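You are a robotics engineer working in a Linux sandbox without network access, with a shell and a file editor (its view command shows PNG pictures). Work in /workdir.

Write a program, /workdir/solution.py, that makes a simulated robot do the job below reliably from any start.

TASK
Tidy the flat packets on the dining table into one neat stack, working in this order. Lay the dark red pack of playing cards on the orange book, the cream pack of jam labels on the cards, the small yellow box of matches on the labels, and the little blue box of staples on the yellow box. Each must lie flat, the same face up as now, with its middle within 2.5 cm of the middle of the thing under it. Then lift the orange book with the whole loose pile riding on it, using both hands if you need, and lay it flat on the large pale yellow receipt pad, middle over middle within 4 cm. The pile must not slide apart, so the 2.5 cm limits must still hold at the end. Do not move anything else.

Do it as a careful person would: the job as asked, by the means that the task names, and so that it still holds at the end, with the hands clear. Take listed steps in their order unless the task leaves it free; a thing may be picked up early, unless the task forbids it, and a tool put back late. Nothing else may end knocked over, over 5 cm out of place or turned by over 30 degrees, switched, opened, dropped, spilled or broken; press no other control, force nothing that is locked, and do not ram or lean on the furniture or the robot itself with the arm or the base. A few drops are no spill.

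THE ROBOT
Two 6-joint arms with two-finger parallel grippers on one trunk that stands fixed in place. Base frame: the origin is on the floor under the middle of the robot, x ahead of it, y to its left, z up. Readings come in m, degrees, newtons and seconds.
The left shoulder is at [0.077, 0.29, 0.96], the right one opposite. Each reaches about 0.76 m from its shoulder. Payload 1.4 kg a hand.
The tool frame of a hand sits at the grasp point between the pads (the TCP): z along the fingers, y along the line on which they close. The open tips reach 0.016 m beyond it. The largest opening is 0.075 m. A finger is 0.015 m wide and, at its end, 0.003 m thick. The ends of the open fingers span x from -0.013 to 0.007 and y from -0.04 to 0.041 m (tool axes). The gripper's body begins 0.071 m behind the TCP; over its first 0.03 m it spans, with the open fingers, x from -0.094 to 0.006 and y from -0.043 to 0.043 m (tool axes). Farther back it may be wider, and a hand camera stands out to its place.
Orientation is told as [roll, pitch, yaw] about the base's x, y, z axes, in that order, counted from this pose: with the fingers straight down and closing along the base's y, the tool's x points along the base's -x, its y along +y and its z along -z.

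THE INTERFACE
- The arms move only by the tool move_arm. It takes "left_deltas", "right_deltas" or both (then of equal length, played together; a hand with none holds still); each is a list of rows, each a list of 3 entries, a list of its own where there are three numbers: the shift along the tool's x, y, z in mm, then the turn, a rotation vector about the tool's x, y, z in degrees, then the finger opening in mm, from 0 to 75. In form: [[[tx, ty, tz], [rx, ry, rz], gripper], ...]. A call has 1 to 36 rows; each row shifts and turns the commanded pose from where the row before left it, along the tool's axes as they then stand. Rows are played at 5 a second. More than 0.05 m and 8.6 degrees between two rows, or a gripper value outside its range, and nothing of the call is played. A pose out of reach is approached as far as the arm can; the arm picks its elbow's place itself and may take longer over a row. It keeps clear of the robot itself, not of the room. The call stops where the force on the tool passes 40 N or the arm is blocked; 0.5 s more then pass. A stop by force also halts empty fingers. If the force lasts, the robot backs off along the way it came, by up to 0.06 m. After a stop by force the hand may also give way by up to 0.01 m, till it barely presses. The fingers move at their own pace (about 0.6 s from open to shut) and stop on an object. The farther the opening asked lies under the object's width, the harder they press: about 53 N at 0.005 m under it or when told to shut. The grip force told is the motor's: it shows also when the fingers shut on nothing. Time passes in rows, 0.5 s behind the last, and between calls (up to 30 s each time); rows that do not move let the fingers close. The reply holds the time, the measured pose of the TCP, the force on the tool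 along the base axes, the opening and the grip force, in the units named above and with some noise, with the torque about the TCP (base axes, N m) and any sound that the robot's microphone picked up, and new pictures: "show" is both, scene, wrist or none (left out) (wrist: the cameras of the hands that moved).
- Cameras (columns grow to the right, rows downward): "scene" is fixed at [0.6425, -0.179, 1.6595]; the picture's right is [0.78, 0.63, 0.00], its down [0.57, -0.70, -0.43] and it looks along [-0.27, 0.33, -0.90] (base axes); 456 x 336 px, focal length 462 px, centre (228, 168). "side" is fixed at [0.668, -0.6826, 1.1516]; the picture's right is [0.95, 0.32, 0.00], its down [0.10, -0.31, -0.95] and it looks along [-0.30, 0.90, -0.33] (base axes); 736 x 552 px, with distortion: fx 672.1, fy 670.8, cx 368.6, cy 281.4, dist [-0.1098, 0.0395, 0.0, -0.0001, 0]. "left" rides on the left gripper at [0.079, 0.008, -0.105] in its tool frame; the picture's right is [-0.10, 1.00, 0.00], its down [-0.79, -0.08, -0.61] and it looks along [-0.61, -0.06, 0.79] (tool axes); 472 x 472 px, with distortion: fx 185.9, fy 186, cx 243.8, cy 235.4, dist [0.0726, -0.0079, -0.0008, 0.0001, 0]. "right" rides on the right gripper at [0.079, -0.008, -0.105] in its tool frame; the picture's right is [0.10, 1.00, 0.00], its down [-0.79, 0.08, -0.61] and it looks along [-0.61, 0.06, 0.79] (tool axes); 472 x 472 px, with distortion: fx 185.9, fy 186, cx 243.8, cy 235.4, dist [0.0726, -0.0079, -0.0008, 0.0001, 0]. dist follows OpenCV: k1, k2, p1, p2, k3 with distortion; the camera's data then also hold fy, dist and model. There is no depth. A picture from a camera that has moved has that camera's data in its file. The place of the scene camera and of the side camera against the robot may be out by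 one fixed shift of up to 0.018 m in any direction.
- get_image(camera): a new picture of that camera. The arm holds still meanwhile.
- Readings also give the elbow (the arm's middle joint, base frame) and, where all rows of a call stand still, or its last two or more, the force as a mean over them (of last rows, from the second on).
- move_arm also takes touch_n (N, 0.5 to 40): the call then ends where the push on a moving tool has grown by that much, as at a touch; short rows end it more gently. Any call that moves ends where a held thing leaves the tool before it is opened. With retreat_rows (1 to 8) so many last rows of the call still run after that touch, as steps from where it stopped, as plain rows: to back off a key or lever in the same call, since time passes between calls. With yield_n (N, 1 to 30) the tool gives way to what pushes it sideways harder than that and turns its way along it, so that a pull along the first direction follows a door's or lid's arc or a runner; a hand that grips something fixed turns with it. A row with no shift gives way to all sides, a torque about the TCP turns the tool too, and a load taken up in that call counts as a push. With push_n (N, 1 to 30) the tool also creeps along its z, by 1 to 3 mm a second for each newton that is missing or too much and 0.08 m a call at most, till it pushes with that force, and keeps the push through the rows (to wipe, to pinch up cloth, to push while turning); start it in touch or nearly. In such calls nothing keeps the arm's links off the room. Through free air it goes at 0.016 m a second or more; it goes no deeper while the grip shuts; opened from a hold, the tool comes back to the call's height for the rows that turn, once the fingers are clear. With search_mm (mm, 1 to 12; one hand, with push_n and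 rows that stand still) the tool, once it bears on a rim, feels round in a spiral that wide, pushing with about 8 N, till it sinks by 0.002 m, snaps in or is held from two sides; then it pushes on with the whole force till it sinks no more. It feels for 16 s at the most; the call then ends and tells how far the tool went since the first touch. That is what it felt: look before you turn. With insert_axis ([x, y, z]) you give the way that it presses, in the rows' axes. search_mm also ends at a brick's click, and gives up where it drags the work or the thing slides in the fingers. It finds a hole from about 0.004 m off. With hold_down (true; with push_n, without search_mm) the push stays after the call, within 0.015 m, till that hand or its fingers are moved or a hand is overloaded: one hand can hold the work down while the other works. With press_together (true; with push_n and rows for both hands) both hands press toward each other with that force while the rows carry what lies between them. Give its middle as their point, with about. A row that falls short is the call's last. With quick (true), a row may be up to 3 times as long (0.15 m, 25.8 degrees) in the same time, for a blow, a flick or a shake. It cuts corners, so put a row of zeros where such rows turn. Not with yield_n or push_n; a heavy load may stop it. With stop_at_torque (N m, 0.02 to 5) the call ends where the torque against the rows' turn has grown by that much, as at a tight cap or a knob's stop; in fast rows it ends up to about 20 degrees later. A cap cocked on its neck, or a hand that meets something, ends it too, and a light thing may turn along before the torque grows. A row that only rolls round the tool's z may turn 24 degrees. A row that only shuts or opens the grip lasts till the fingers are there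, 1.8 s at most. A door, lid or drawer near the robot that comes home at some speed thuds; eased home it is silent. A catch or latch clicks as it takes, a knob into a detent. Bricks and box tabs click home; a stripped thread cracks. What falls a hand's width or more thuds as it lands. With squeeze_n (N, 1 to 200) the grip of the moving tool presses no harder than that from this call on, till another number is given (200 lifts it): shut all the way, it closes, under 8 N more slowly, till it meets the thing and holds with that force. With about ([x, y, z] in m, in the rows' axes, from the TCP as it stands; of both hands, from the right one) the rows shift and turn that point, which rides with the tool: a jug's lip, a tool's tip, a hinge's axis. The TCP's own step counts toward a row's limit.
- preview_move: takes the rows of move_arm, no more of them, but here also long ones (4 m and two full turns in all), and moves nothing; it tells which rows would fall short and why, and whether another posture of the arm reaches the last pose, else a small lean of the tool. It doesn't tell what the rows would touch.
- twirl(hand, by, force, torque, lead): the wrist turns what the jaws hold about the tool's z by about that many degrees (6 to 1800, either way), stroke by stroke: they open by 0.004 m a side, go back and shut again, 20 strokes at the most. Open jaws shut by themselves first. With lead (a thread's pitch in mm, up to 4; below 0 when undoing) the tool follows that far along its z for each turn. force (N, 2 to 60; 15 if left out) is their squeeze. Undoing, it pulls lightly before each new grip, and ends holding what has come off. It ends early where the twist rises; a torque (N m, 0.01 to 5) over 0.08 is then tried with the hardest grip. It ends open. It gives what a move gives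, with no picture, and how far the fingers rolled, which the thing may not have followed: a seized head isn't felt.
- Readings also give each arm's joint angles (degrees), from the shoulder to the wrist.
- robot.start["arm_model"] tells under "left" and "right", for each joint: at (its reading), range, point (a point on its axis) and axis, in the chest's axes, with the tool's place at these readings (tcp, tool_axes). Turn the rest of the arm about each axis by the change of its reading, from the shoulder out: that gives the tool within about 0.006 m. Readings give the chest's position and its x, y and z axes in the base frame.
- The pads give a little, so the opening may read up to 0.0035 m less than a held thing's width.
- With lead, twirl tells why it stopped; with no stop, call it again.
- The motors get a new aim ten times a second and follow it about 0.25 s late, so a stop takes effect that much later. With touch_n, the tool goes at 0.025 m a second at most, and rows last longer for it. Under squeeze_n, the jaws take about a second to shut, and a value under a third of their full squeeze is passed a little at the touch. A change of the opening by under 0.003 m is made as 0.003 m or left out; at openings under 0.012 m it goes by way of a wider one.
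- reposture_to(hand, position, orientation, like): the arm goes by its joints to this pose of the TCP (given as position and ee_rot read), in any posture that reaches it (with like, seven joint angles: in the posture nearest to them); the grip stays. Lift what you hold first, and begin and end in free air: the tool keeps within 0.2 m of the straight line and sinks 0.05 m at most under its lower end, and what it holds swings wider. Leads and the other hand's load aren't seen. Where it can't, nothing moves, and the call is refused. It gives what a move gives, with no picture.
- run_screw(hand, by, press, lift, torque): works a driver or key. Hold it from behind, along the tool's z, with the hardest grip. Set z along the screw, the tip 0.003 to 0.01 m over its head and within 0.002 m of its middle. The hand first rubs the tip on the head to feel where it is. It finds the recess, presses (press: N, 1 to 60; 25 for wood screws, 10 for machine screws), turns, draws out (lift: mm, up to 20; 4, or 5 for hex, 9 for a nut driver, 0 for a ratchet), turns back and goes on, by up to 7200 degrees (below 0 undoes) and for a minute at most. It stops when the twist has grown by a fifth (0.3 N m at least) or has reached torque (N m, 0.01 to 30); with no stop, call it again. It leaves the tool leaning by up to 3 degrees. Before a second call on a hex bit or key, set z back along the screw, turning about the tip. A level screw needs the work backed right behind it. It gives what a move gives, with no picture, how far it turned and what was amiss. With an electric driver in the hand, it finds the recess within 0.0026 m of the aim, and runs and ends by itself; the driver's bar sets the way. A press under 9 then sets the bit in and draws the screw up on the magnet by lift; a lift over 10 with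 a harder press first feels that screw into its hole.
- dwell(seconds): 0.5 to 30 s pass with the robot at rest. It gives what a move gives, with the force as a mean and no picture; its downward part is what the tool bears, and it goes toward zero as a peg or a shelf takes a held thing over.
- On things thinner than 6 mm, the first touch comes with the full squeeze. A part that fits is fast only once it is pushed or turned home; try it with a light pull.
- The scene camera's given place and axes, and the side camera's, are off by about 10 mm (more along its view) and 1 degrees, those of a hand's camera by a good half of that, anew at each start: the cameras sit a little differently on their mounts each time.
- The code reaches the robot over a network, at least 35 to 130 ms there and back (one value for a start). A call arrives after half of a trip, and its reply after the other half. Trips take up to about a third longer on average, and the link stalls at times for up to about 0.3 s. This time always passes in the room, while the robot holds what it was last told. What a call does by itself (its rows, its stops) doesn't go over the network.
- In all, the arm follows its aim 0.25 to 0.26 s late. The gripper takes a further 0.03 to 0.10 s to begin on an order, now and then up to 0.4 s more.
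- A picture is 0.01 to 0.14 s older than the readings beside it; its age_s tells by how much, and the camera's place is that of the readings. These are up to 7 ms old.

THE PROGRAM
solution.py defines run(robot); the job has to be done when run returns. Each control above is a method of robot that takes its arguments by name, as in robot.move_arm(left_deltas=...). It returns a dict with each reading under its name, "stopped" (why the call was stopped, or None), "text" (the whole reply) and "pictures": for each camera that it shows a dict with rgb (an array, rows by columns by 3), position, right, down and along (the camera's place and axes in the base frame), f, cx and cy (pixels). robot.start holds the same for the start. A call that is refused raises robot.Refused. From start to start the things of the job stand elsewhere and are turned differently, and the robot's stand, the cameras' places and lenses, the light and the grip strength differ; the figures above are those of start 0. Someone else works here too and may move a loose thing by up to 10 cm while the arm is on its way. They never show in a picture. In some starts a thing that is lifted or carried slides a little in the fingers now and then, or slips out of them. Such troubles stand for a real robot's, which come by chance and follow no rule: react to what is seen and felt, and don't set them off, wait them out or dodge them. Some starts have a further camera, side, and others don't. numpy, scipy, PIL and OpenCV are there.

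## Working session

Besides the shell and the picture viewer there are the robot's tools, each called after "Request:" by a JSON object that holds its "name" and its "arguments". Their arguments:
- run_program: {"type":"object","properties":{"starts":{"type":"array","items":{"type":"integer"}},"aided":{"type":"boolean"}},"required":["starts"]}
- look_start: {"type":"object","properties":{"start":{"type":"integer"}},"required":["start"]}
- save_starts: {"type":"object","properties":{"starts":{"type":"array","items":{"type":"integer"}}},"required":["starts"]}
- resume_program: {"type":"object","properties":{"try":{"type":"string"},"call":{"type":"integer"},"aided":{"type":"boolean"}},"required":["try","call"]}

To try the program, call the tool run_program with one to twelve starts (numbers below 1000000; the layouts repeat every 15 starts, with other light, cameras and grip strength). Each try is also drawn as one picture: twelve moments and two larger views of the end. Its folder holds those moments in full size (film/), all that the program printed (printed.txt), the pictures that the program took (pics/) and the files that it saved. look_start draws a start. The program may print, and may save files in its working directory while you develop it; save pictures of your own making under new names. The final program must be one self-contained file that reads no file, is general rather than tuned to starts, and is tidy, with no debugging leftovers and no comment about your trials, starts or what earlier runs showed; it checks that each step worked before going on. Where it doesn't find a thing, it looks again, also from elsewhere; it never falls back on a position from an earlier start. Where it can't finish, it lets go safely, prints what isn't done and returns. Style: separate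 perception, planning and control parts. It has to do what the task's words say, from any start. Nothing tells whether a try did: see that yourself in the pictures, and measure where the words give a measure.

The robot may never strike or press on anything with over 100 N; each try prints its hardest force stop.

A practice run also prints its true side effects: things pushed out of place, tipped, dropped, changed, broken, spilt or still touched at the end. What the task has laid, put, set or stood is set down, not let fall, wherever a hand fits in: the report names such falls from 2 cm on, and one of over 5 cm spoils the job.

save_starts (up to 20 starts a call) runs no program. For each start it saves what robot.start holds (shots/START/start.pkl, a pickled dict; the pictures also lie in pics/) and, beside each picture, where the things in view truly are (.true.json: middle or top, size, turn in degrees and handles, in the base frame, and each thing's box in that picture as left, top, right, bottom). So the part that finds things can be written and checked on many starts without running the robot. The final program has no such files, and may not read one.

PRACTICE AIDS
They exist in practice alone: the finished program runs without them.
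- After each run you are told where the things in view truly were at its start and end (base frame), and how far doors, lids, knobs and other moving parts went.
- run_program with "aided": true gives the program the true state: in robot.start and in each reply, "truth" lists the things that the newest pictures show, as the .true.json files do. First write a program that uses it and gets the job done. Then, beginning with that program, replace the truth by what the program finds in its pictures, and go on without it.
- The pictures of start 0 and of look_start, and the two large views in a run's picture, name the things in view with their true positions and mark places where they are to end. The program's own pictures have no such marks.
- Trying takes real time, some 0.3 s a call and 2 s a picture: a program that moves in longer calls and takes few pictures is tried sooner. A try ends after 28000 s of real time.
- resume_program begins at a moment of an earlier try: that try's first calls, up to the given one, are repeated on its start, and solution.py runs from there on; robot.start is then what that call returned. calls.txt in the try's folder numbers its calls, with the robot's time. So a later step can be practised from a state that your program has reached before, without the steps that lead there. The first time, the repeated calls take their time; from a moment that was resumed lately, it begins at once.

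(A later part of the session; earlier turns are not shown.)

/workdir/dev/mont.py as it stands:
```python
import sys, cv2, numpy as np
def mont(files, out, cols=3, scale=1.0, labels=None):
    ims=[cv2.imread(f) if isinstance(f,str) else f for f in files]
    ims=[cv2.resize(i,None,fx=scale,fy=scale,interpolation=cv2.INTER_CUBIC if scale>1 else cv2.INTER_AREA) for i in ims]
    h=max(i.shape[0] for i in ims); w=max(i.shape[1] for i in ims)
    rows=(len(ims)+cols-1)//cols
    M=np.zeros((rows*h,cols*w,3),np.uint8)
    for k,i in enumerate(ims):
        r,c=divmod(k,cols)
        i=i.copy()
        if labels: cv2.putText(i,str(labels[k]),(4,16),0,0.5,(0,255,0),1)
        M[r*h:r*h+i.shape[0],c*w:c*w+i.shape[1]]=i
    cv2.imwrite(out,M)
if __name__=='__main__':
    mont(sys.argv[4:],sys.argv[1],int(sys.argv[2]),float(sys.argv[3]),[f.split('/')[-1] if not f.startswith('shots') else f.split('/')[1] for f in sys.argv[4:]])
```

View /workdir/dev/m.png

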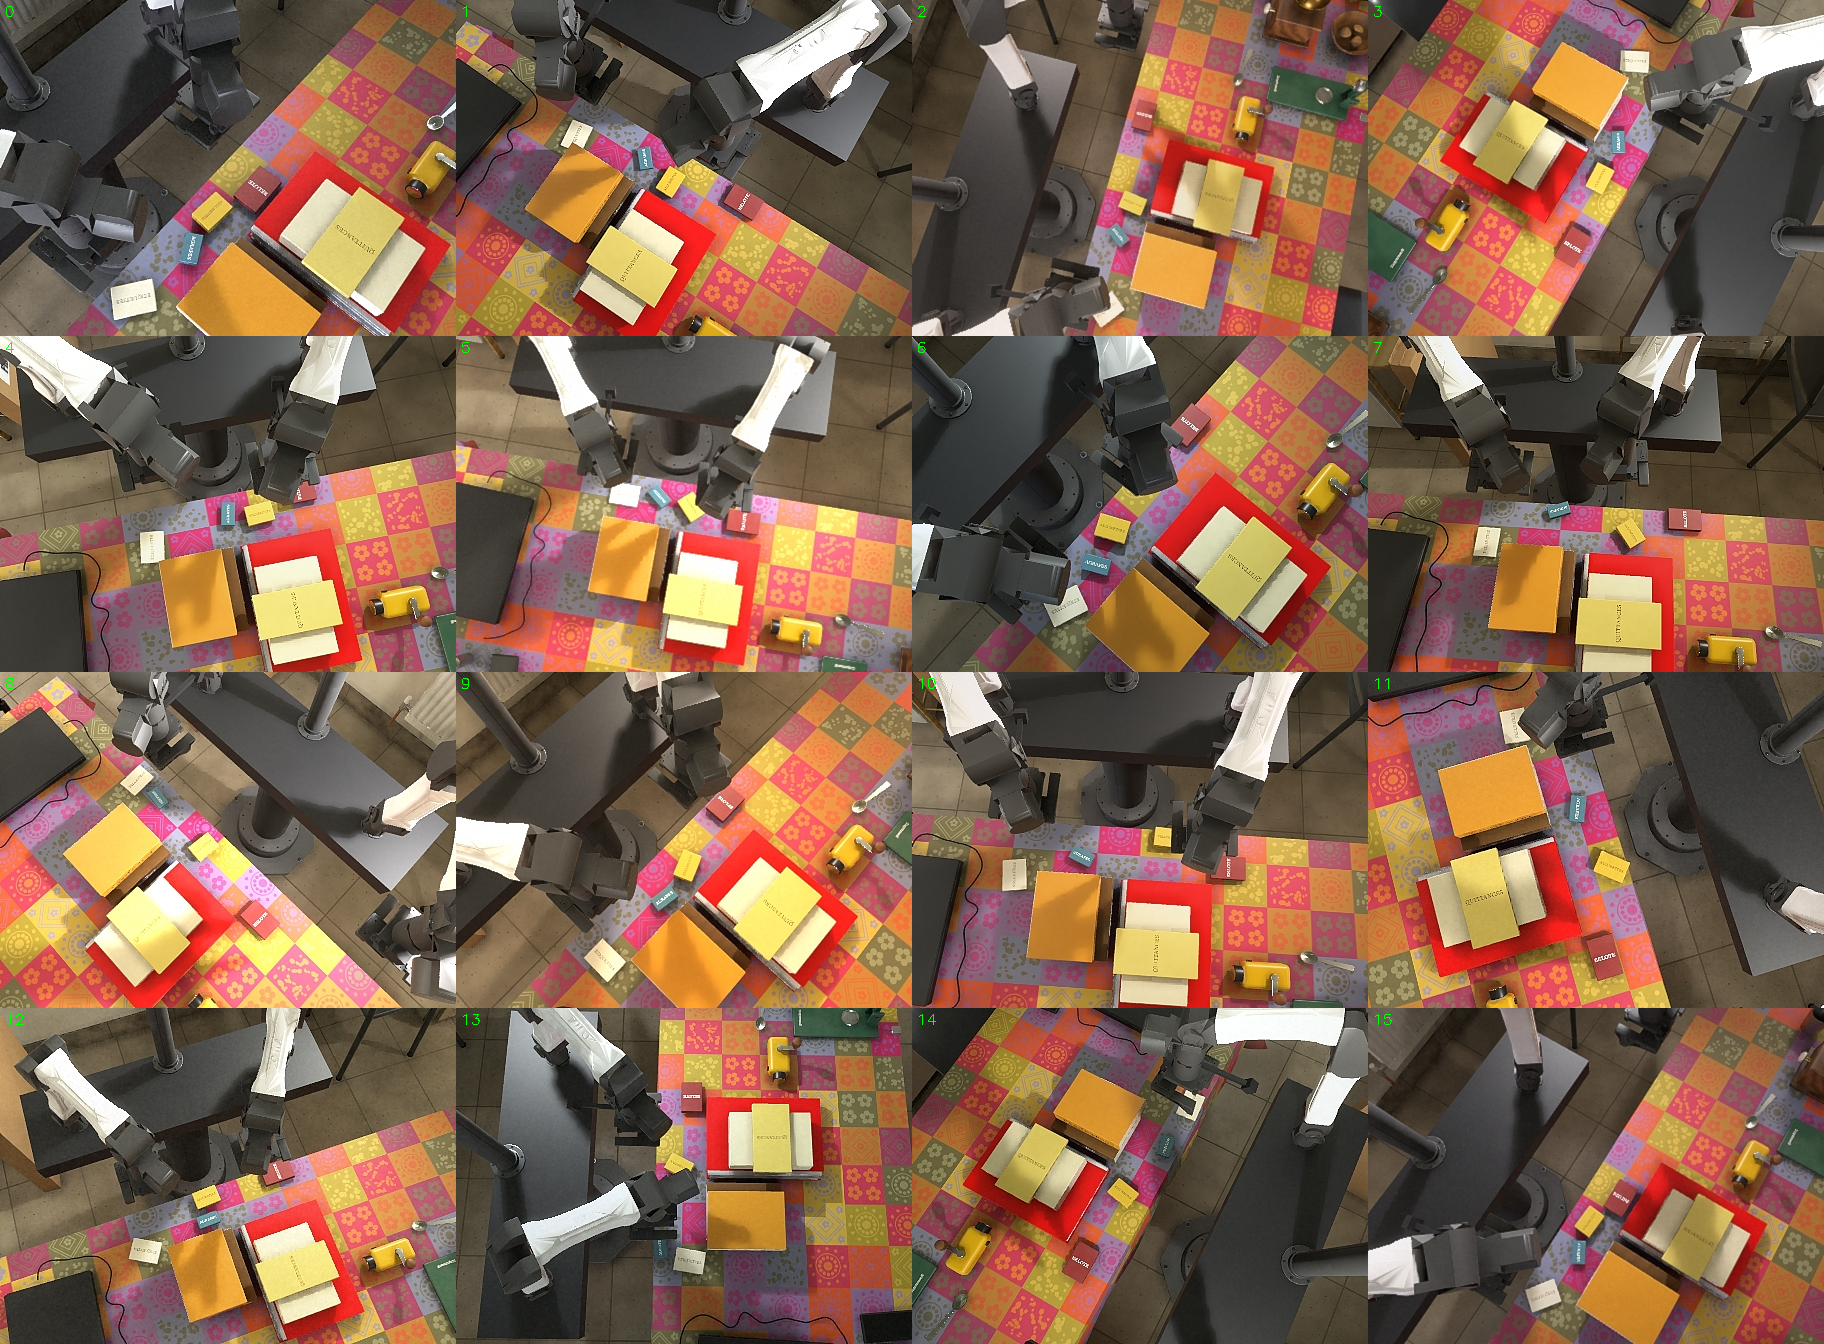

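```bash
cd /workdir; python3 dev/mont.py dev/m.png 3 0.85 shots/{0..8}/pics/000_side.png;  python3 dev/mont.py dev/m2.png 4 1 shots/{0..5}/pics/000_{left,right}.png
```

```text
(no output)
```

View /workdir/dev/m.png

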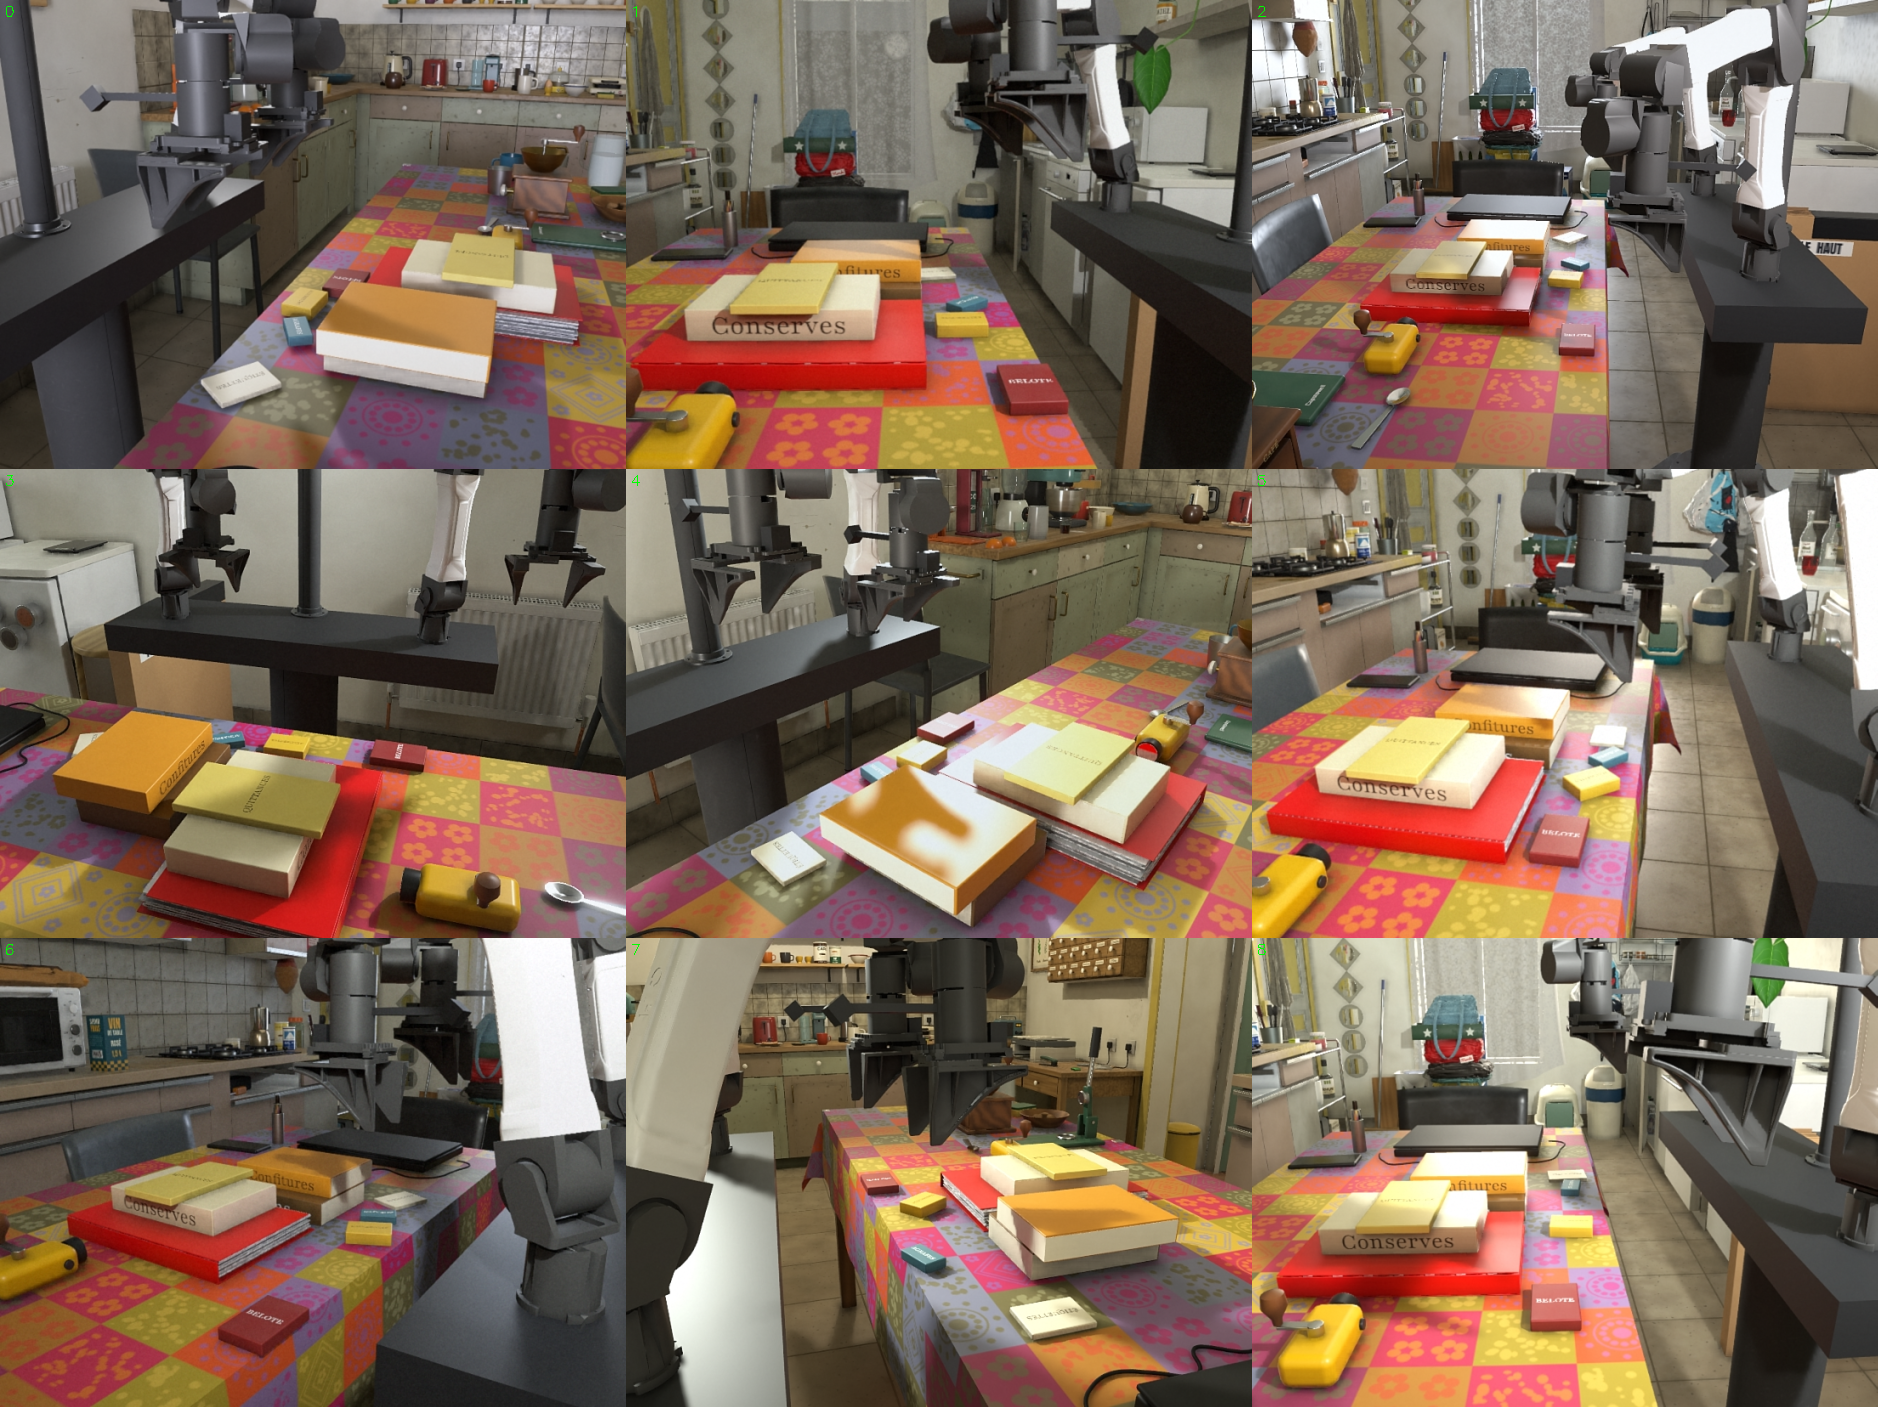

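View /workdir/dev/m2.png

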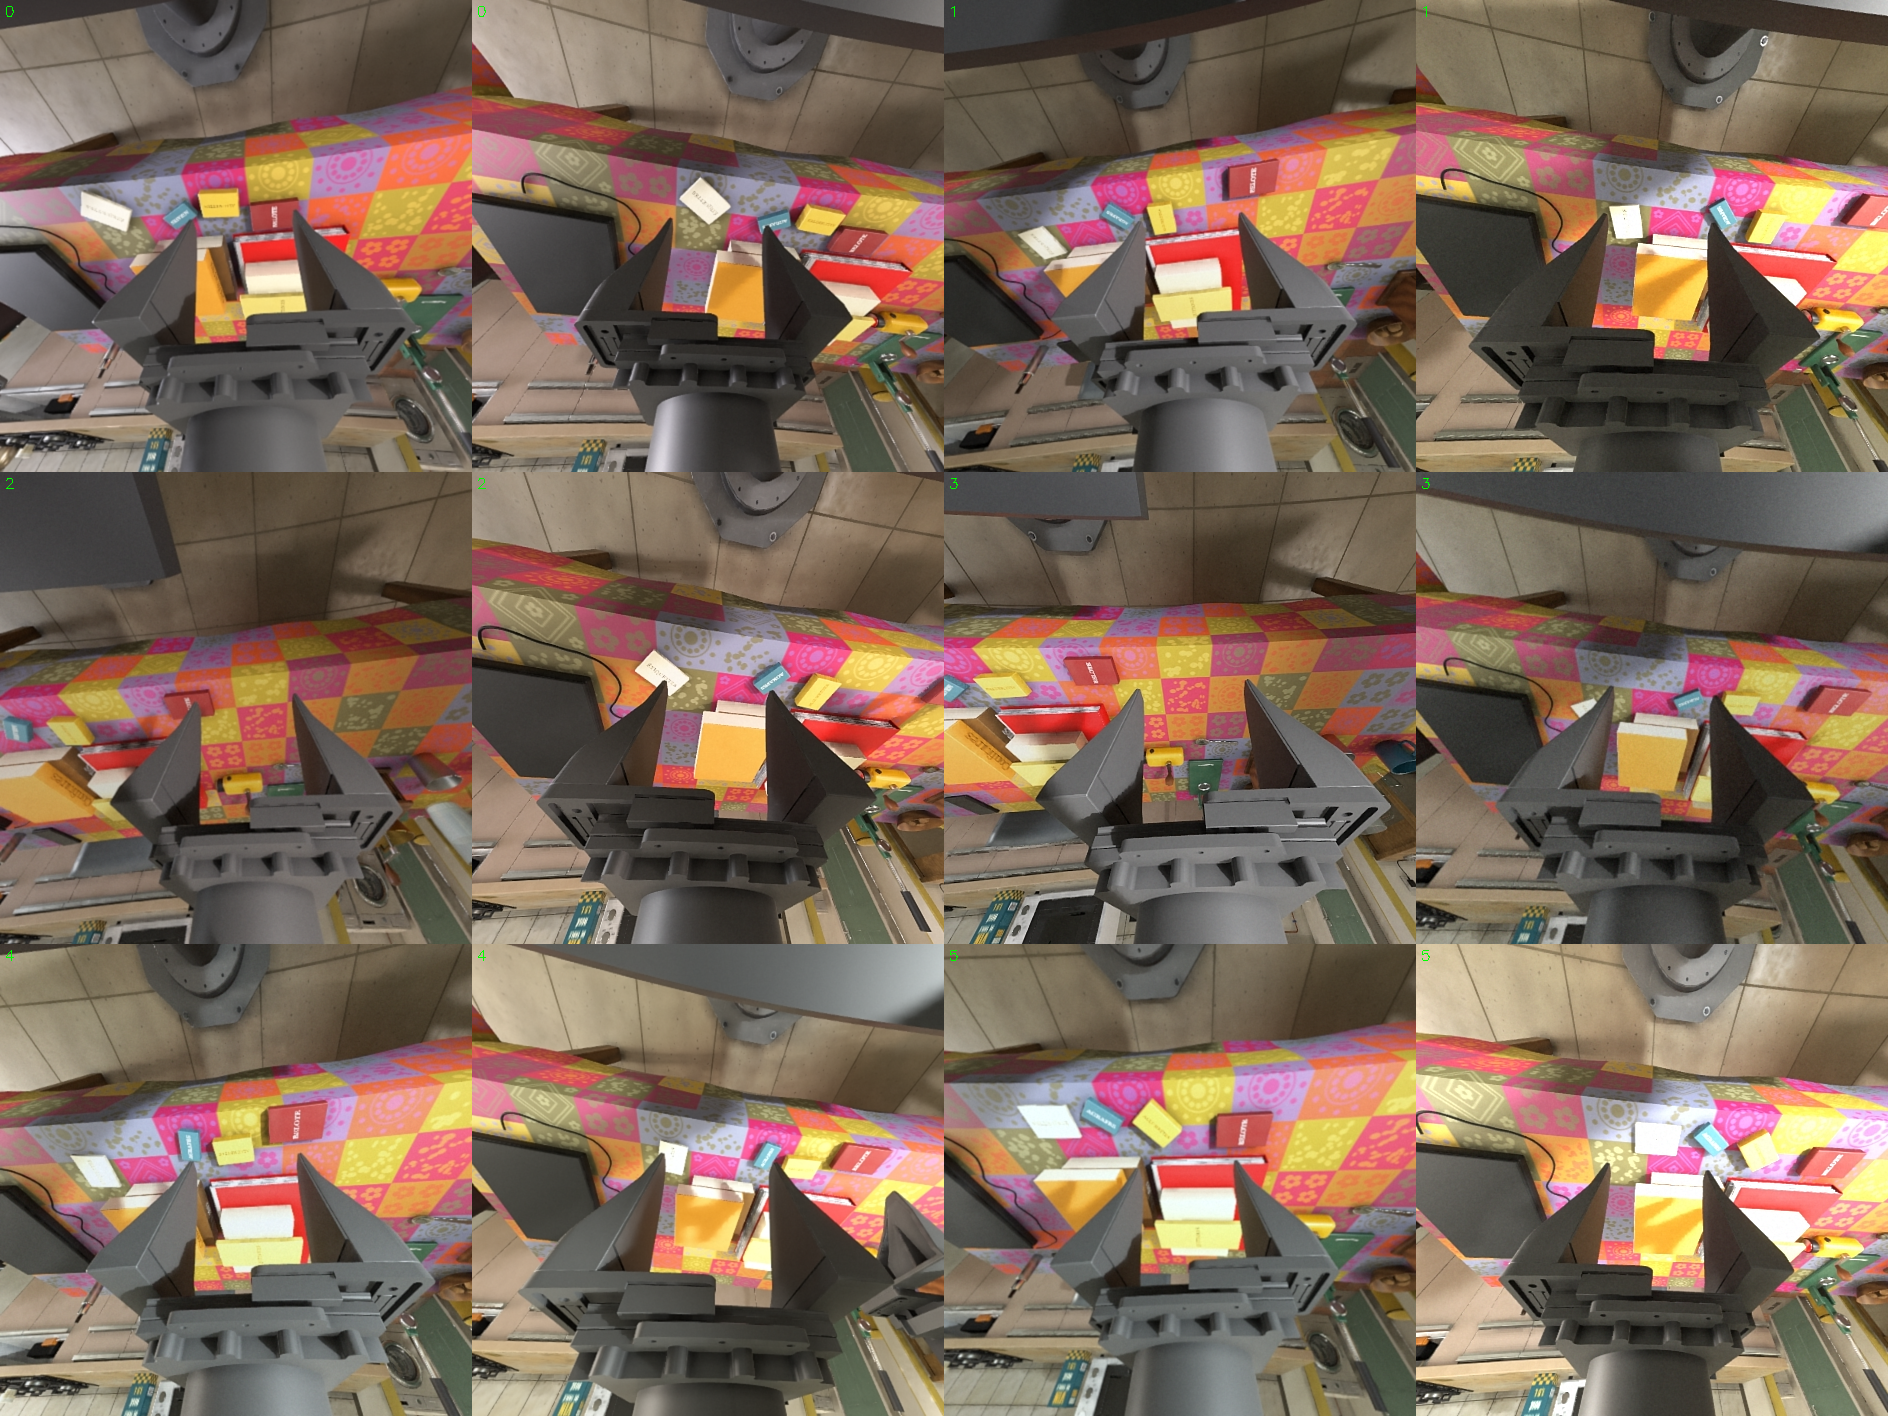

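```bash
cd /workdir; cat > dev/kin.py <<'E'
import numpy as np, math
from scipy.spatial.transform import Rotation as Rot
DOWN = np.diag([-1.0, 1.0, -1.0])
def rotv(v):
    return Rot.from_rotvec(v).as_matrix()
def rvec(R):
    return Rot.from_matrix(R).as_rotvec()
def rpy_to_R(rpy):
    return Rot.from_euler('xyz', rpy, degrees=True).as_matrix() @ DOWN
def R_to_rpy(R):
    return Rot.from_matrix(R @ DOWN).as_euler('xyz', degrees=True)
def tool_R(yaw, lean, roll=0.0):
    """fingers lean by `lean` deg toward heading `yaw`"""
    return Rot.from_euler('xyz', [roll, -lean, yaw], degrees=True).as_matrix() @ DOWN
def axrot(a, t):
    x,y,z=a; c=math.cos(t); s=math.sin(t); C=1-c
    return np.array([[c+x*x*C,x*y*C-z*s,x*z*C+y*s],[y*x*C+z*s,c+y*y*C,y*z*C-x*s],[z*x*C-y*s,z*y*C+x*s,c+z*z*C]])
class Chain:
    def __init__(s, start, side):
        m=start['arm_model'][side]; keep=[0,1,3,4,5,6]
        C=np.array(start['chest axes']).T; o=np.array(start['chest position'])
        s.q0=np.radians(m['at'])[keep]; s.rng=np.radians(m['range'])[keep]
        s.pt=np.array(m['point'])[keep]@C.T+o
        ax=np.array(m['axis'])[keep]@C.T; s.ax=ax/np.linalg.norm(ax,axis=1)[:,None]
        s.p0=C@np.array(m['tcp'])+o
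        U,_,V=np.linalg.svd(C@np.array(m['tool_axes']).T); s.R0=U@V
    def fk(s,q):
        R=np.eye(3); t=np.zeros(3); P=[];A=[]
        for i in range(6):
            P.append(R@s.pt[i]+t); A.append(R@s.ax[i])
            Ri=axrot(s.ax[i],q[i]-s.q0[i])
            t=t+R@(s.pt[i]-Ri@s.pt[i]); R=R@Ri
        return R@s.p0+t, R@s.R0, np.array(P), np.array(A)
    def jac(s,q):
        p,R,P,A=s.fk(q)
        return np.vstack([np.cross(A,p-P).T,A.T])
    def ik(s,p,R,q=None,it=60):
        q=s.q0.copy() if q is None else q.copy()
        for _ in range(it):
            pp,RR,P,A=s.fk(q)
            e=np.r_[p-pp,0.2*rvec(R@RR.T)]
            if np.linalg.norm(e)<2e-4: return q,True
            J=np.vstack([np.cross(A,pp-P).T,0.2*A.T])
            dq=J.T@np.linalg.solve(J@J.T+1e-4*np.eye(6),e)
            dq*=min(1,0.4/np.abs(dq).max())
            q=np.clip(q+dq,s.rng[:,0],s.rng[:,1])
        return q,False
E
cat > dev/reach.py <<'E'
import pickle,sys; sys.path.insert(0,'dev')
from kin import *
st=pickle.load(open('shots/0/start.pkl','rb'))
ch={s:Chain(st,s) for s in('left','right')}
np.set_printoptions(precision=0,suppress=True)
for side in ('right','left'):
  for by in (-0.04,-0.09,-0.14):
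    for z in (0.84,0.91):
      print(side,by,z)
      for lean in (20,25,30,35,40,45):
        ok=[]
        for yaw in range(-120,121,15):
            q,o=ch[side].ik(np.array([0.57,by,z]),tool_R(yaw,lean))
            if o: ok.append((yaw,int(np.degrees(q[2]))))
        if ok: print('   ',lean,ok)
E
python3 dev/reach.py
```

```text
right -0.04 0.84
    25 [(0, 29), (15, 36), (30, 38), (45, 34), (60, 23)]
    30 [(-15, 37), (0, 48), (15, 53), (30, 54), (45, 52), (60, 45), (75, 29)]
    35 [(-30, 28), (-15, 50), (0, 60), (15, 65), (30, 66), (45, 64), (60, 57), (75, 44)]
    40 [(-30, 41), (-15, 60), (0, 69), (15, 75), (30, 76), (45, 73), (60, 66), (75, 54), (90, 25)]
    45 [(-30, 49), (-15, 67), (0, 77), (15, 83), (30, 84), (45, 81), (60, 74), (75, 62), (90, 36)]
right -0.04 0.91
    30 [(0, 26), (15, 36), (30, 39), (45, 34)]
    35 [(-15, 31), (0, 47), (15, 53), (30, 55), (45, 52), (60, 43)]
    40 [(-15, 47), (0, 59), (15, 65), (30, 67), (45, 64), (60, 55), (75, 39)]
    45 [(-30, 32), (-15, 57), (0, 69), (15, 75), (30, 76), (45, 73), (60, 65), (75, 50)]
right -0.09 0.84
    20 [(-15, 25), (0, 33), (15, 36), (30, 36), (45, 33), (60, 24)]
    25 [(-30, 33), (-15, 45), (0, 51), (15, 54), (30, 54), (45, 51), (60, 45), (75, 32)]
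    30 [(-30, 45), (-15, 56), (0, 63), (15, 65), (30, 65), (45, 63), (60, 56), (75, 45)]
    35 [(-45, 31), (-30, 54), (-15, 65), (0, 72), (15, 75), (30, 75), (45, 72), (60, 65), (75, 54), (90, 31)]
    40 [(-45, 39), (-30, 61), (-15, 73), (0, 80), (15, 84), (30, 84), (45, 80), (60, 73), (75, 61), (90, 38)]
    45 [(-45, 44), (-30, 67), (-15, 80), (0, 87), (15, 91), (30, 91), (45, 87), (60, 80), (75, 67), (90, 44)]
right -0.09 0.91
    25 [(0, 31), (15, 36), (30, 36), (45, 31)]
    30 [(-15, 41), (0, 49), (15, 53), (30, 53), (45, 49), (60, 40)]
    35 [(-30, 37), (-15, 53), (0, 62), (15, 65), (30, 65), (45, 62), (60, 53), (75, 37)]
    40 [(-30, 48), (-15, 63), (0, 71), (15, 75), (30, 75), (45, 71), (60, 63), (75, 48)]
    45 [(-45, 16), (-30, 57), (-15, 71), (0, 80), (15, 84), (30, 84), (45, 80), (60, 71), (75, 56)]
right -0.14 0.84
    20 [(-45, 29), (-30, 40), (-15, 46), (0, 49), (15, 51), (30, 50), (45, 47), (60, 42), (75, 34)]
    25 [(-45, 40), (-30, 51), (-15, 58), (0, 62), (15, 63), (30, 63), (45, 59), (60, 54), (75, 44), (90, 27)]
    30 [(-60, 22), (-45, 48), (-30, 60), (-15, 67), (0, 72), (15, 74), (30, 73), (45, 69), (60, 63), (75, 52), (90, 34)]
    35 [(-60, 27), (-45, 54), (-30, 67), (-15, 75), (0, 80), (15, 82), (30, 81), (45, 77), (60, 70), (75, 59), (90, 39)]
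    40 [(-60, 31), (-45, 59), (-30, 73), (-15, 83), (0, 88), (15, 90), (30, 89), (45, 85), (60, 77), (75, 64), (90, 43)]
    45 [(-60, 33), (-45, 63), (-30, 79), (-15, 89), (0, 95), (15, 97), (30, 96), (45, 91), (60, 83), (75, 69), (90, 46)]
right -0.14 0.91
    20 [(0, 27), (15, 30), (30, 29), (45, 21)]
    25 [(-30, 31), (-15, 43), (0, 48), (15, 50), (30, 49), (45, 45), (60, 36)]
    30 [(-45, 23), (-30, 45), (-15, 55), (0, 61), (15, 63), (30, 62), (45, 58), (60, 49), (75, 34)]
    35 [(-45, 36), (-30, 55), (-15, 65), (0, 71), (15, 73), (30, 72), (45, 68), (60, 59), (75, 44)]
    40 [(-45, 45), (-30, 63), (-15, 74), (0, 80), (15, 82), (30, 81), (45, 76), (60, 67), (75, 52)]
    45 [(-45, 51), (-30, 70), (-15, 81), (0, 87), (15, 90), (30, 89), (45, 84), (60, 74), (75, 59), (90, 23)]
left -0.04 0.84
    35 [(-60, 28), (-45, 39), (-30, 41), (-15, 35)]
    40 [(-75, 27), (-60, 47), (-45, 54), (-30, 56), (-15, 52), (0, 40)]
    45 [(-75, 44), (-60, 59), (-45, 65), (-30, 67), (-15, 63), (0, 53), (15, 29)]
left -0.04 0.91
    40 [(-60, 28), (-45, 41), (-30, 43), (-15, 37)]
    45 [(-75, 23), (-60, 48), (-45, 56), (-30, 57), (-15, 53), (0, 40)]
left -0.09 0.84
    40 [(-45, 30), (-30, 30)]
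    45 [(-60, 42), (-45, 49), (-30, 49), (-15, 42)]
left -0.09 0.91
    45 [(-45, 35), (-30, 35)]
left -0.14 0.84
left -0.14 0.91
```

```bash
cd /workdir; cat > dev/explib.py <<'E'
import pickle
class Log:
    def __init__(s, robot):
        s.r=robot; s.rec=[('start',{},robot.start)]; s.last=robot.start
        s.cmd={h:(np.array(robot.start[h+'_position']),rpy_to_R(robot.start[h+'_ee_rot'])) for h in('left','right')}
        s.grip={'left':75.0,'right':75.0}
        s.chain={h:Chain(robot.start,h) for h in('left','right')}
    def call(s,name,tag='',**k):
        out=getattr(s.r,name)(**k); s.rec.append((name,dict(k,tag=tag,cmd=dict(s.cmd)),out))
        if 'left_position' in out: s.last=out
        return out
    def pose(s,h): return np.array(s.last[h+'_position']),rpy_to_R(s.last[h+'_ee_rot'])
    def rows(s,h,way,step=0.03,turn=8.0):
        p,R=s.cmd[h]; rows=[]
        for (p1,R1,g) in way:
            p1=np.array(p1,float); v=rvec(R.T@R1)
            n=max(1,int(np.ceil(max(np.linalg.norm(p1-p)/step,np.degrees(np.linalg.norm(v))/turn))))
            d=(p1-p)/n
            for i in range(n):
                rows.append([list(map(float,R.T@d*1000)),list(map(float,np.degrees(v/n))),float(g)])
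                R=R@rotv(v/n)
            p=p1; s.grip[h]=g
        s.cmd[h]=(p,R)
        return rows
    def go(s,h,p,R,g=None,step=0.03,turn=8.0,tag='',hold=0,**k):
        g=s.grip[h] if g is None else g
        rows=s.rows(h,[(p,R,g)],step,turn)+[[[0,0,0],[0,0,0],g]]*hold
        while rows:
            part,rows=rows[:36],rows[36:]
            kk=dict(k)
            if rows: kk.pop('show',None)
            o=s.call('move_arm',tag=tag,**{h+'_deltas':part},**kk)
            if o['stopped']: break
        s.report(h,tag)
        return o
    def report(s,h,tag=''):
        o=s.last; p,R=s.pose(h); pc,Rc=s.cmd[h]
        print(f"{tag:12s} t={o['time_s']:.1f} {h[0]} p={np.round(p,4)} err={np.round((p-pc)*1000,1)} rot={np.round(np.degrees(rvec(R@Rc.T)),1)} F={o[h+'_ft_force']} M={o[h+'_moment']} open={o[h+'_opening']} gf={o[h+'_grip_force']} q={o[h+'_joint angles']} stop={o['stopped']}")
    def save(s):
        pickle.dump(s.rec,open('rec.pkl','wb'))
def truth(o):
    t=o.get('truth')
    if isinstance(t,dict): t=t.get('things',t)
    return {x['name']:x for x in t}
E
cat > dev/e1.py <<'E'
def run(robot):
    L=Log(robot)
    print(type(robot.start['truth']), robot.start['truth'][:1])
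    try:
        h='right'
        for i in range(3): L.go(h,*L.cmd[h],tag='zero')
        o=L.go(h,[0.40,-0.15,0.90],tool_R(0,0),tag='a',show='both')
        print(o['text'])
        for i in range(3): L.go(h,*L.cmd[h],tag='zero')
        for i in range(4): L.go(h,L.cmd[h][0]+[0.002,0,0],L.cmd[h][1],tag='+2x')
        for i in range(4): L.go(h,L.cmd[h][0]+[0,0.002,0],L.cmd[h][1],tag='+2y')
        for i in range(6): L.go(h,L.cmd[h][0]+[0,0,0.002],L.cmd[h][1],tag='+2z')
        for i in range(6): L.go(h,L.cmd[h][0]+[0,0,-0.002],L.cmd[h][1],tag='-2z')
        L.go(h,[0.40,-0.15,0.84],tool_R(0,30),tag='b',show='wrist')
        L.go(h,[0.40,-0.15,0.84],tool_R(52,30),tag='c',show='wrist')
        L.go(h,[0.386,-0.152,0.80],tool_R(52,30),tag='d',show='wrist')
        L.call('get_image',camera='side')
        L.go(h,[0.40,-0.15,0.92],tool_R(30,30),tag='e',show='wrist')
        L.go(h,[0.55,-0.06,0.90],tool_R(30,33),tag='f',show='wrist')
        L.call('get_image',camera='side')
        L.go(h,[0.45,-0.25,0.90],tool_R(0,30),tag='g',show='wrist')
        L.go(h,[0.45,-0.25,0.79],tool_R(0,30),tag='h',show='wrist')
        for i in range(14): L.go(h,L.cmd[h][0]+[0,0,-0.003],L.cmd[h][1],tag='-3z',hold=1)
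        L.call('get_image',camera='side')
        L.call('get_image',camera='right')
        L.go(h,[0.45,-0.25,0.80],tool_R(0,30),tag='i')
        L.go(h,[0.45,-0.25,0.74],tool_R(0,30),tag='touch',touch_n=3,step=0.004)
        print(L.last['text'])
        L.go(h,*L.cmd[h],tag='zero')
        L.go(h,L.cmd[h][0]+[0,0,0.1],L.cmd[h][1],tag='up')
        h='left'
        L.go(h,[0.426,0.174,0.86],tool_R(-90,30),tag='l1',show='both')
        L.call('get_image',camera='side')
    finally:
        L.save()
E
cat dev/kin.py dev/explib.py dev/e1.py > solution.py
```

```text
(no output)
```

Request:
{"name": "run_program", "arguments": {"starts": [0], "aided": true}}

```text
start 0: the program ran to its end; ended at 54 s after 58 calls; force stops 0; side effects: none; picture: runs/002_start0/film.png
truly, at the start (base frame, m): pack of playing cards middle [0.426, 0.174, 0.758], turned 180.0 degrees; confitures cookery book middle [0.57, -0.04, 0.808], turned 90.0 degrees; pack of jam labels middle [0.386, -0.152, 0.754], turned -128.0 degrees; box of matches middle [0.387, 0.074, 0.76], turned -95.0 degrees; box of staples middle [0.406, -0.01, 0.757], turned -61.0 degrees; pad of rent receipts middle [0.64, 0.18, 0.829], turned 180.0 degrees; pains cookery book middle [0.57, -0.01, 0.77], turned 90.0 degrees; conserves cookery book middle [0.64, 0.18, 0.803], turned 92.0 degrees; red display book cover middle [0.63, 0.206, 0.782], turned to -0.0 degrees (shut 0.0, open 170.0); red display book middle [0.63, 0.198, 0.765], turned -90.0 degrees; black lead middle [0.578, -0.328, 0.752]
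truly, at the end (base frame, m): pack of playing cards middle [0.426, 0.174, 0.758], turned 180.0 degrees; confitures cookery book middle [0.57, -0.04, 0.808], turned 90.0 degrees; pack of jam labels middle [0.385, -0.203, 0.754], turned -129.0 degrees; box of matches middle [0.387, 0.074, 0.76], turned -95.0 degrees; box of staples middle [0.406, -0.01, 0.757], turned -61.0 degrees; pad of rent receipts middle [0.64, 0.18, 0.829], turned 180.0 degrees; black lead middle [0.578, -0.328, 0.752]; red display book cover middle [0.63, 0.206, 0.782], turned to -0.0 degrees (shut 0.0, open 170.0); conserves cookery book middle [0.64, 0.18, 0.803], turned 92.0 degrees; red display book middle [0.63, 0.198, 0.765], turned -90.0 degrees; pains cookery book middle [0.57, -0.01, 0.77], turned 90.0 degrees; laptop lid middle [0.618, -0.449, 0.776], turned to -0.0 degrees (shut 0.0, open 130.0); black laptop middle [0.618, -0.455, 0.76], turned -3.0 degrees; wind-up torch middle [0.68, 0.438, 0.77], turned -90.0 degrees; torch crank middle [0.712, 0.46, 0.819], turned to 0.0 degrees (shut 0.0, open 360.0)
truly, parts that move: red display book cover turns from 0 (shut) to 170 (open) degrees: -0 at the start, -0 to -0 on the way, -0 at the end; laptop lid turns from 0 (shut) to 130 (open) degrees: -0 at the start, -0 to -0 on the way, -0 at the end; torch crank turns from 0 (shut) to 360 (open) degrees: 0 at the start, 0 to 0 on the way, 0 at the end
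9, 6.8] stop=None
-3z          t=45.4 r p=[ 0.453  -0.2473  0.7684] err=[ 3.   2.7 17.4] rot=[ 0.2 -0.7  0.7] F=[-5.0, -1.2, 13.6] M=[0.36, 0.22, 0.21] open=0.0748 gf=0.0 q=[8.5, 29.3, 0.0, 124.2, -4.0, 93.8, 6.8] stop=None
-3z          t=46.4 r p=[ 0.453  -0.2471  0.7681] err=[ 3.   2.9 20.1] rot=[ 0.3 -0.7  0.7] F=[-6.7, -1.4, 15.0] M=[0.41, 0.26, 0.21] open=0.0748 gf=0.1 q=[8.4, 29.4, 0.0, 124.2, -4.1, 93.6, 6.8] stop=None
i            t=47.5 r p=[ 0.4477 -0.2477  0.7955] err=[-2.3  2.3 -4.5] rot=[-0.   1.   0.5] F=[0.7, -1.3, -2.8] M=[0.06, 0.0, 0.09] open=0.0751 gf=0.0 q=[8.5, 24.6, 0.0, 122.4, 4.1, 93.8, 7.0] stop=None
touch        t=48.7 r p=[ 0.451  -0.2476  0.7955] err=[ 1.   2.4 55.5] rot=[0.1 0.1 0.4] F=[0.8, -0.9, -0.3] M=[0.01, 0.03, 0.09] open=0.0751 gf=0.0 q=[8.5, 24.8, 0.0, 122.5, 3.0, 94.0, 7.0] stop=stopped in row 4 (right hand): the force on the tool changed by as much as was asked; the commanded pose now lies on the row's line, as far along as the tool got
time_s: 48.7
left_position: [0.3024, 0.1385, 0.967]
left_ee_rot: [-0.3, 0.3, -0.1]
left_ft_force: [0.4, 0.7, 0.0]
left_moment: [-0.03, 0.0, 0.01]
left_opening: 0.0751
left_grip_force: 0.0
left_joint angles: [29.2, 12.5, 0.0, 93.6, 74.0, 89.7, 29.1]
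left_elbow: [0.1272, 0.2621, 1.2181]
right_position: [0.451, -0.2476, 0.7955]
right_ee_rot: [0.1, -29.9, 0.4]
right_ft_force: [0.8, -0.9, -0.3]
right_moment: [0.01, 0.03, 0.09]
right_opening: 0.0751
right_grip_force: 0.0
right_joint angles: [8.5, 24.8, 0.0, 122.5, 3.0, 94.0, 7.0]
right_elbow: [0.189, -0.281, 1.1999]
right joints allow a turn about the tool's z of: [110.0, -130.0]
chest position: [-0.0, -0.0002, 0.96]
chest axes: [[1.0, 0.0, 0.0], [0.0, 1.0, 0.0], [0.0, 0.0, 1.0]]
stopped in row 4 (right hand): the force on the tool changed by as much as was asked; the commanded pose now lies on the row's line, as far along as the tool got
zero         t=49.7 r p=[ 0.4512 -0.2483  0.7956] err=[ 1.2  1.7 55.6] rot=[0.1 0.  0.4] F=[1.1, 0.8, -0.7] M=[0.0, -0.02, 0.06] open=0.0751 gf=0.0 q=[8.4, 24.8, 0.0, 122.5, 3.0, 93.9, 7.0] stop=None
up           t=51.1 r p=[ 0.4476 -0.2491  0.8884] err=[-2.4  0.9 48.4] rot=[-0.1  0.8  0.4] F=[-0.3, -0.3, -2.8] M=[0.02, -0.06, 0.01] open=0.0751 gf=0.1 q=[8.4, 13.2, 0.0, 113.2, 24.6, 93.9, 7.0] stop=None
l1           t=54.0 l p=[0.4248 0.1739 0.8634] err=[-1.2 -0.1  3.4] rot=[ 0.1 -0.4  0.2] F=[-3.8, -0.8, -0.5] M=[0.06, 0.03, 0.06] open=0.0751 gf=0.0 q=[12.6, 24.6, 0.0, 101.9, 45.8, 61.0, -75.3] stop=None
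```

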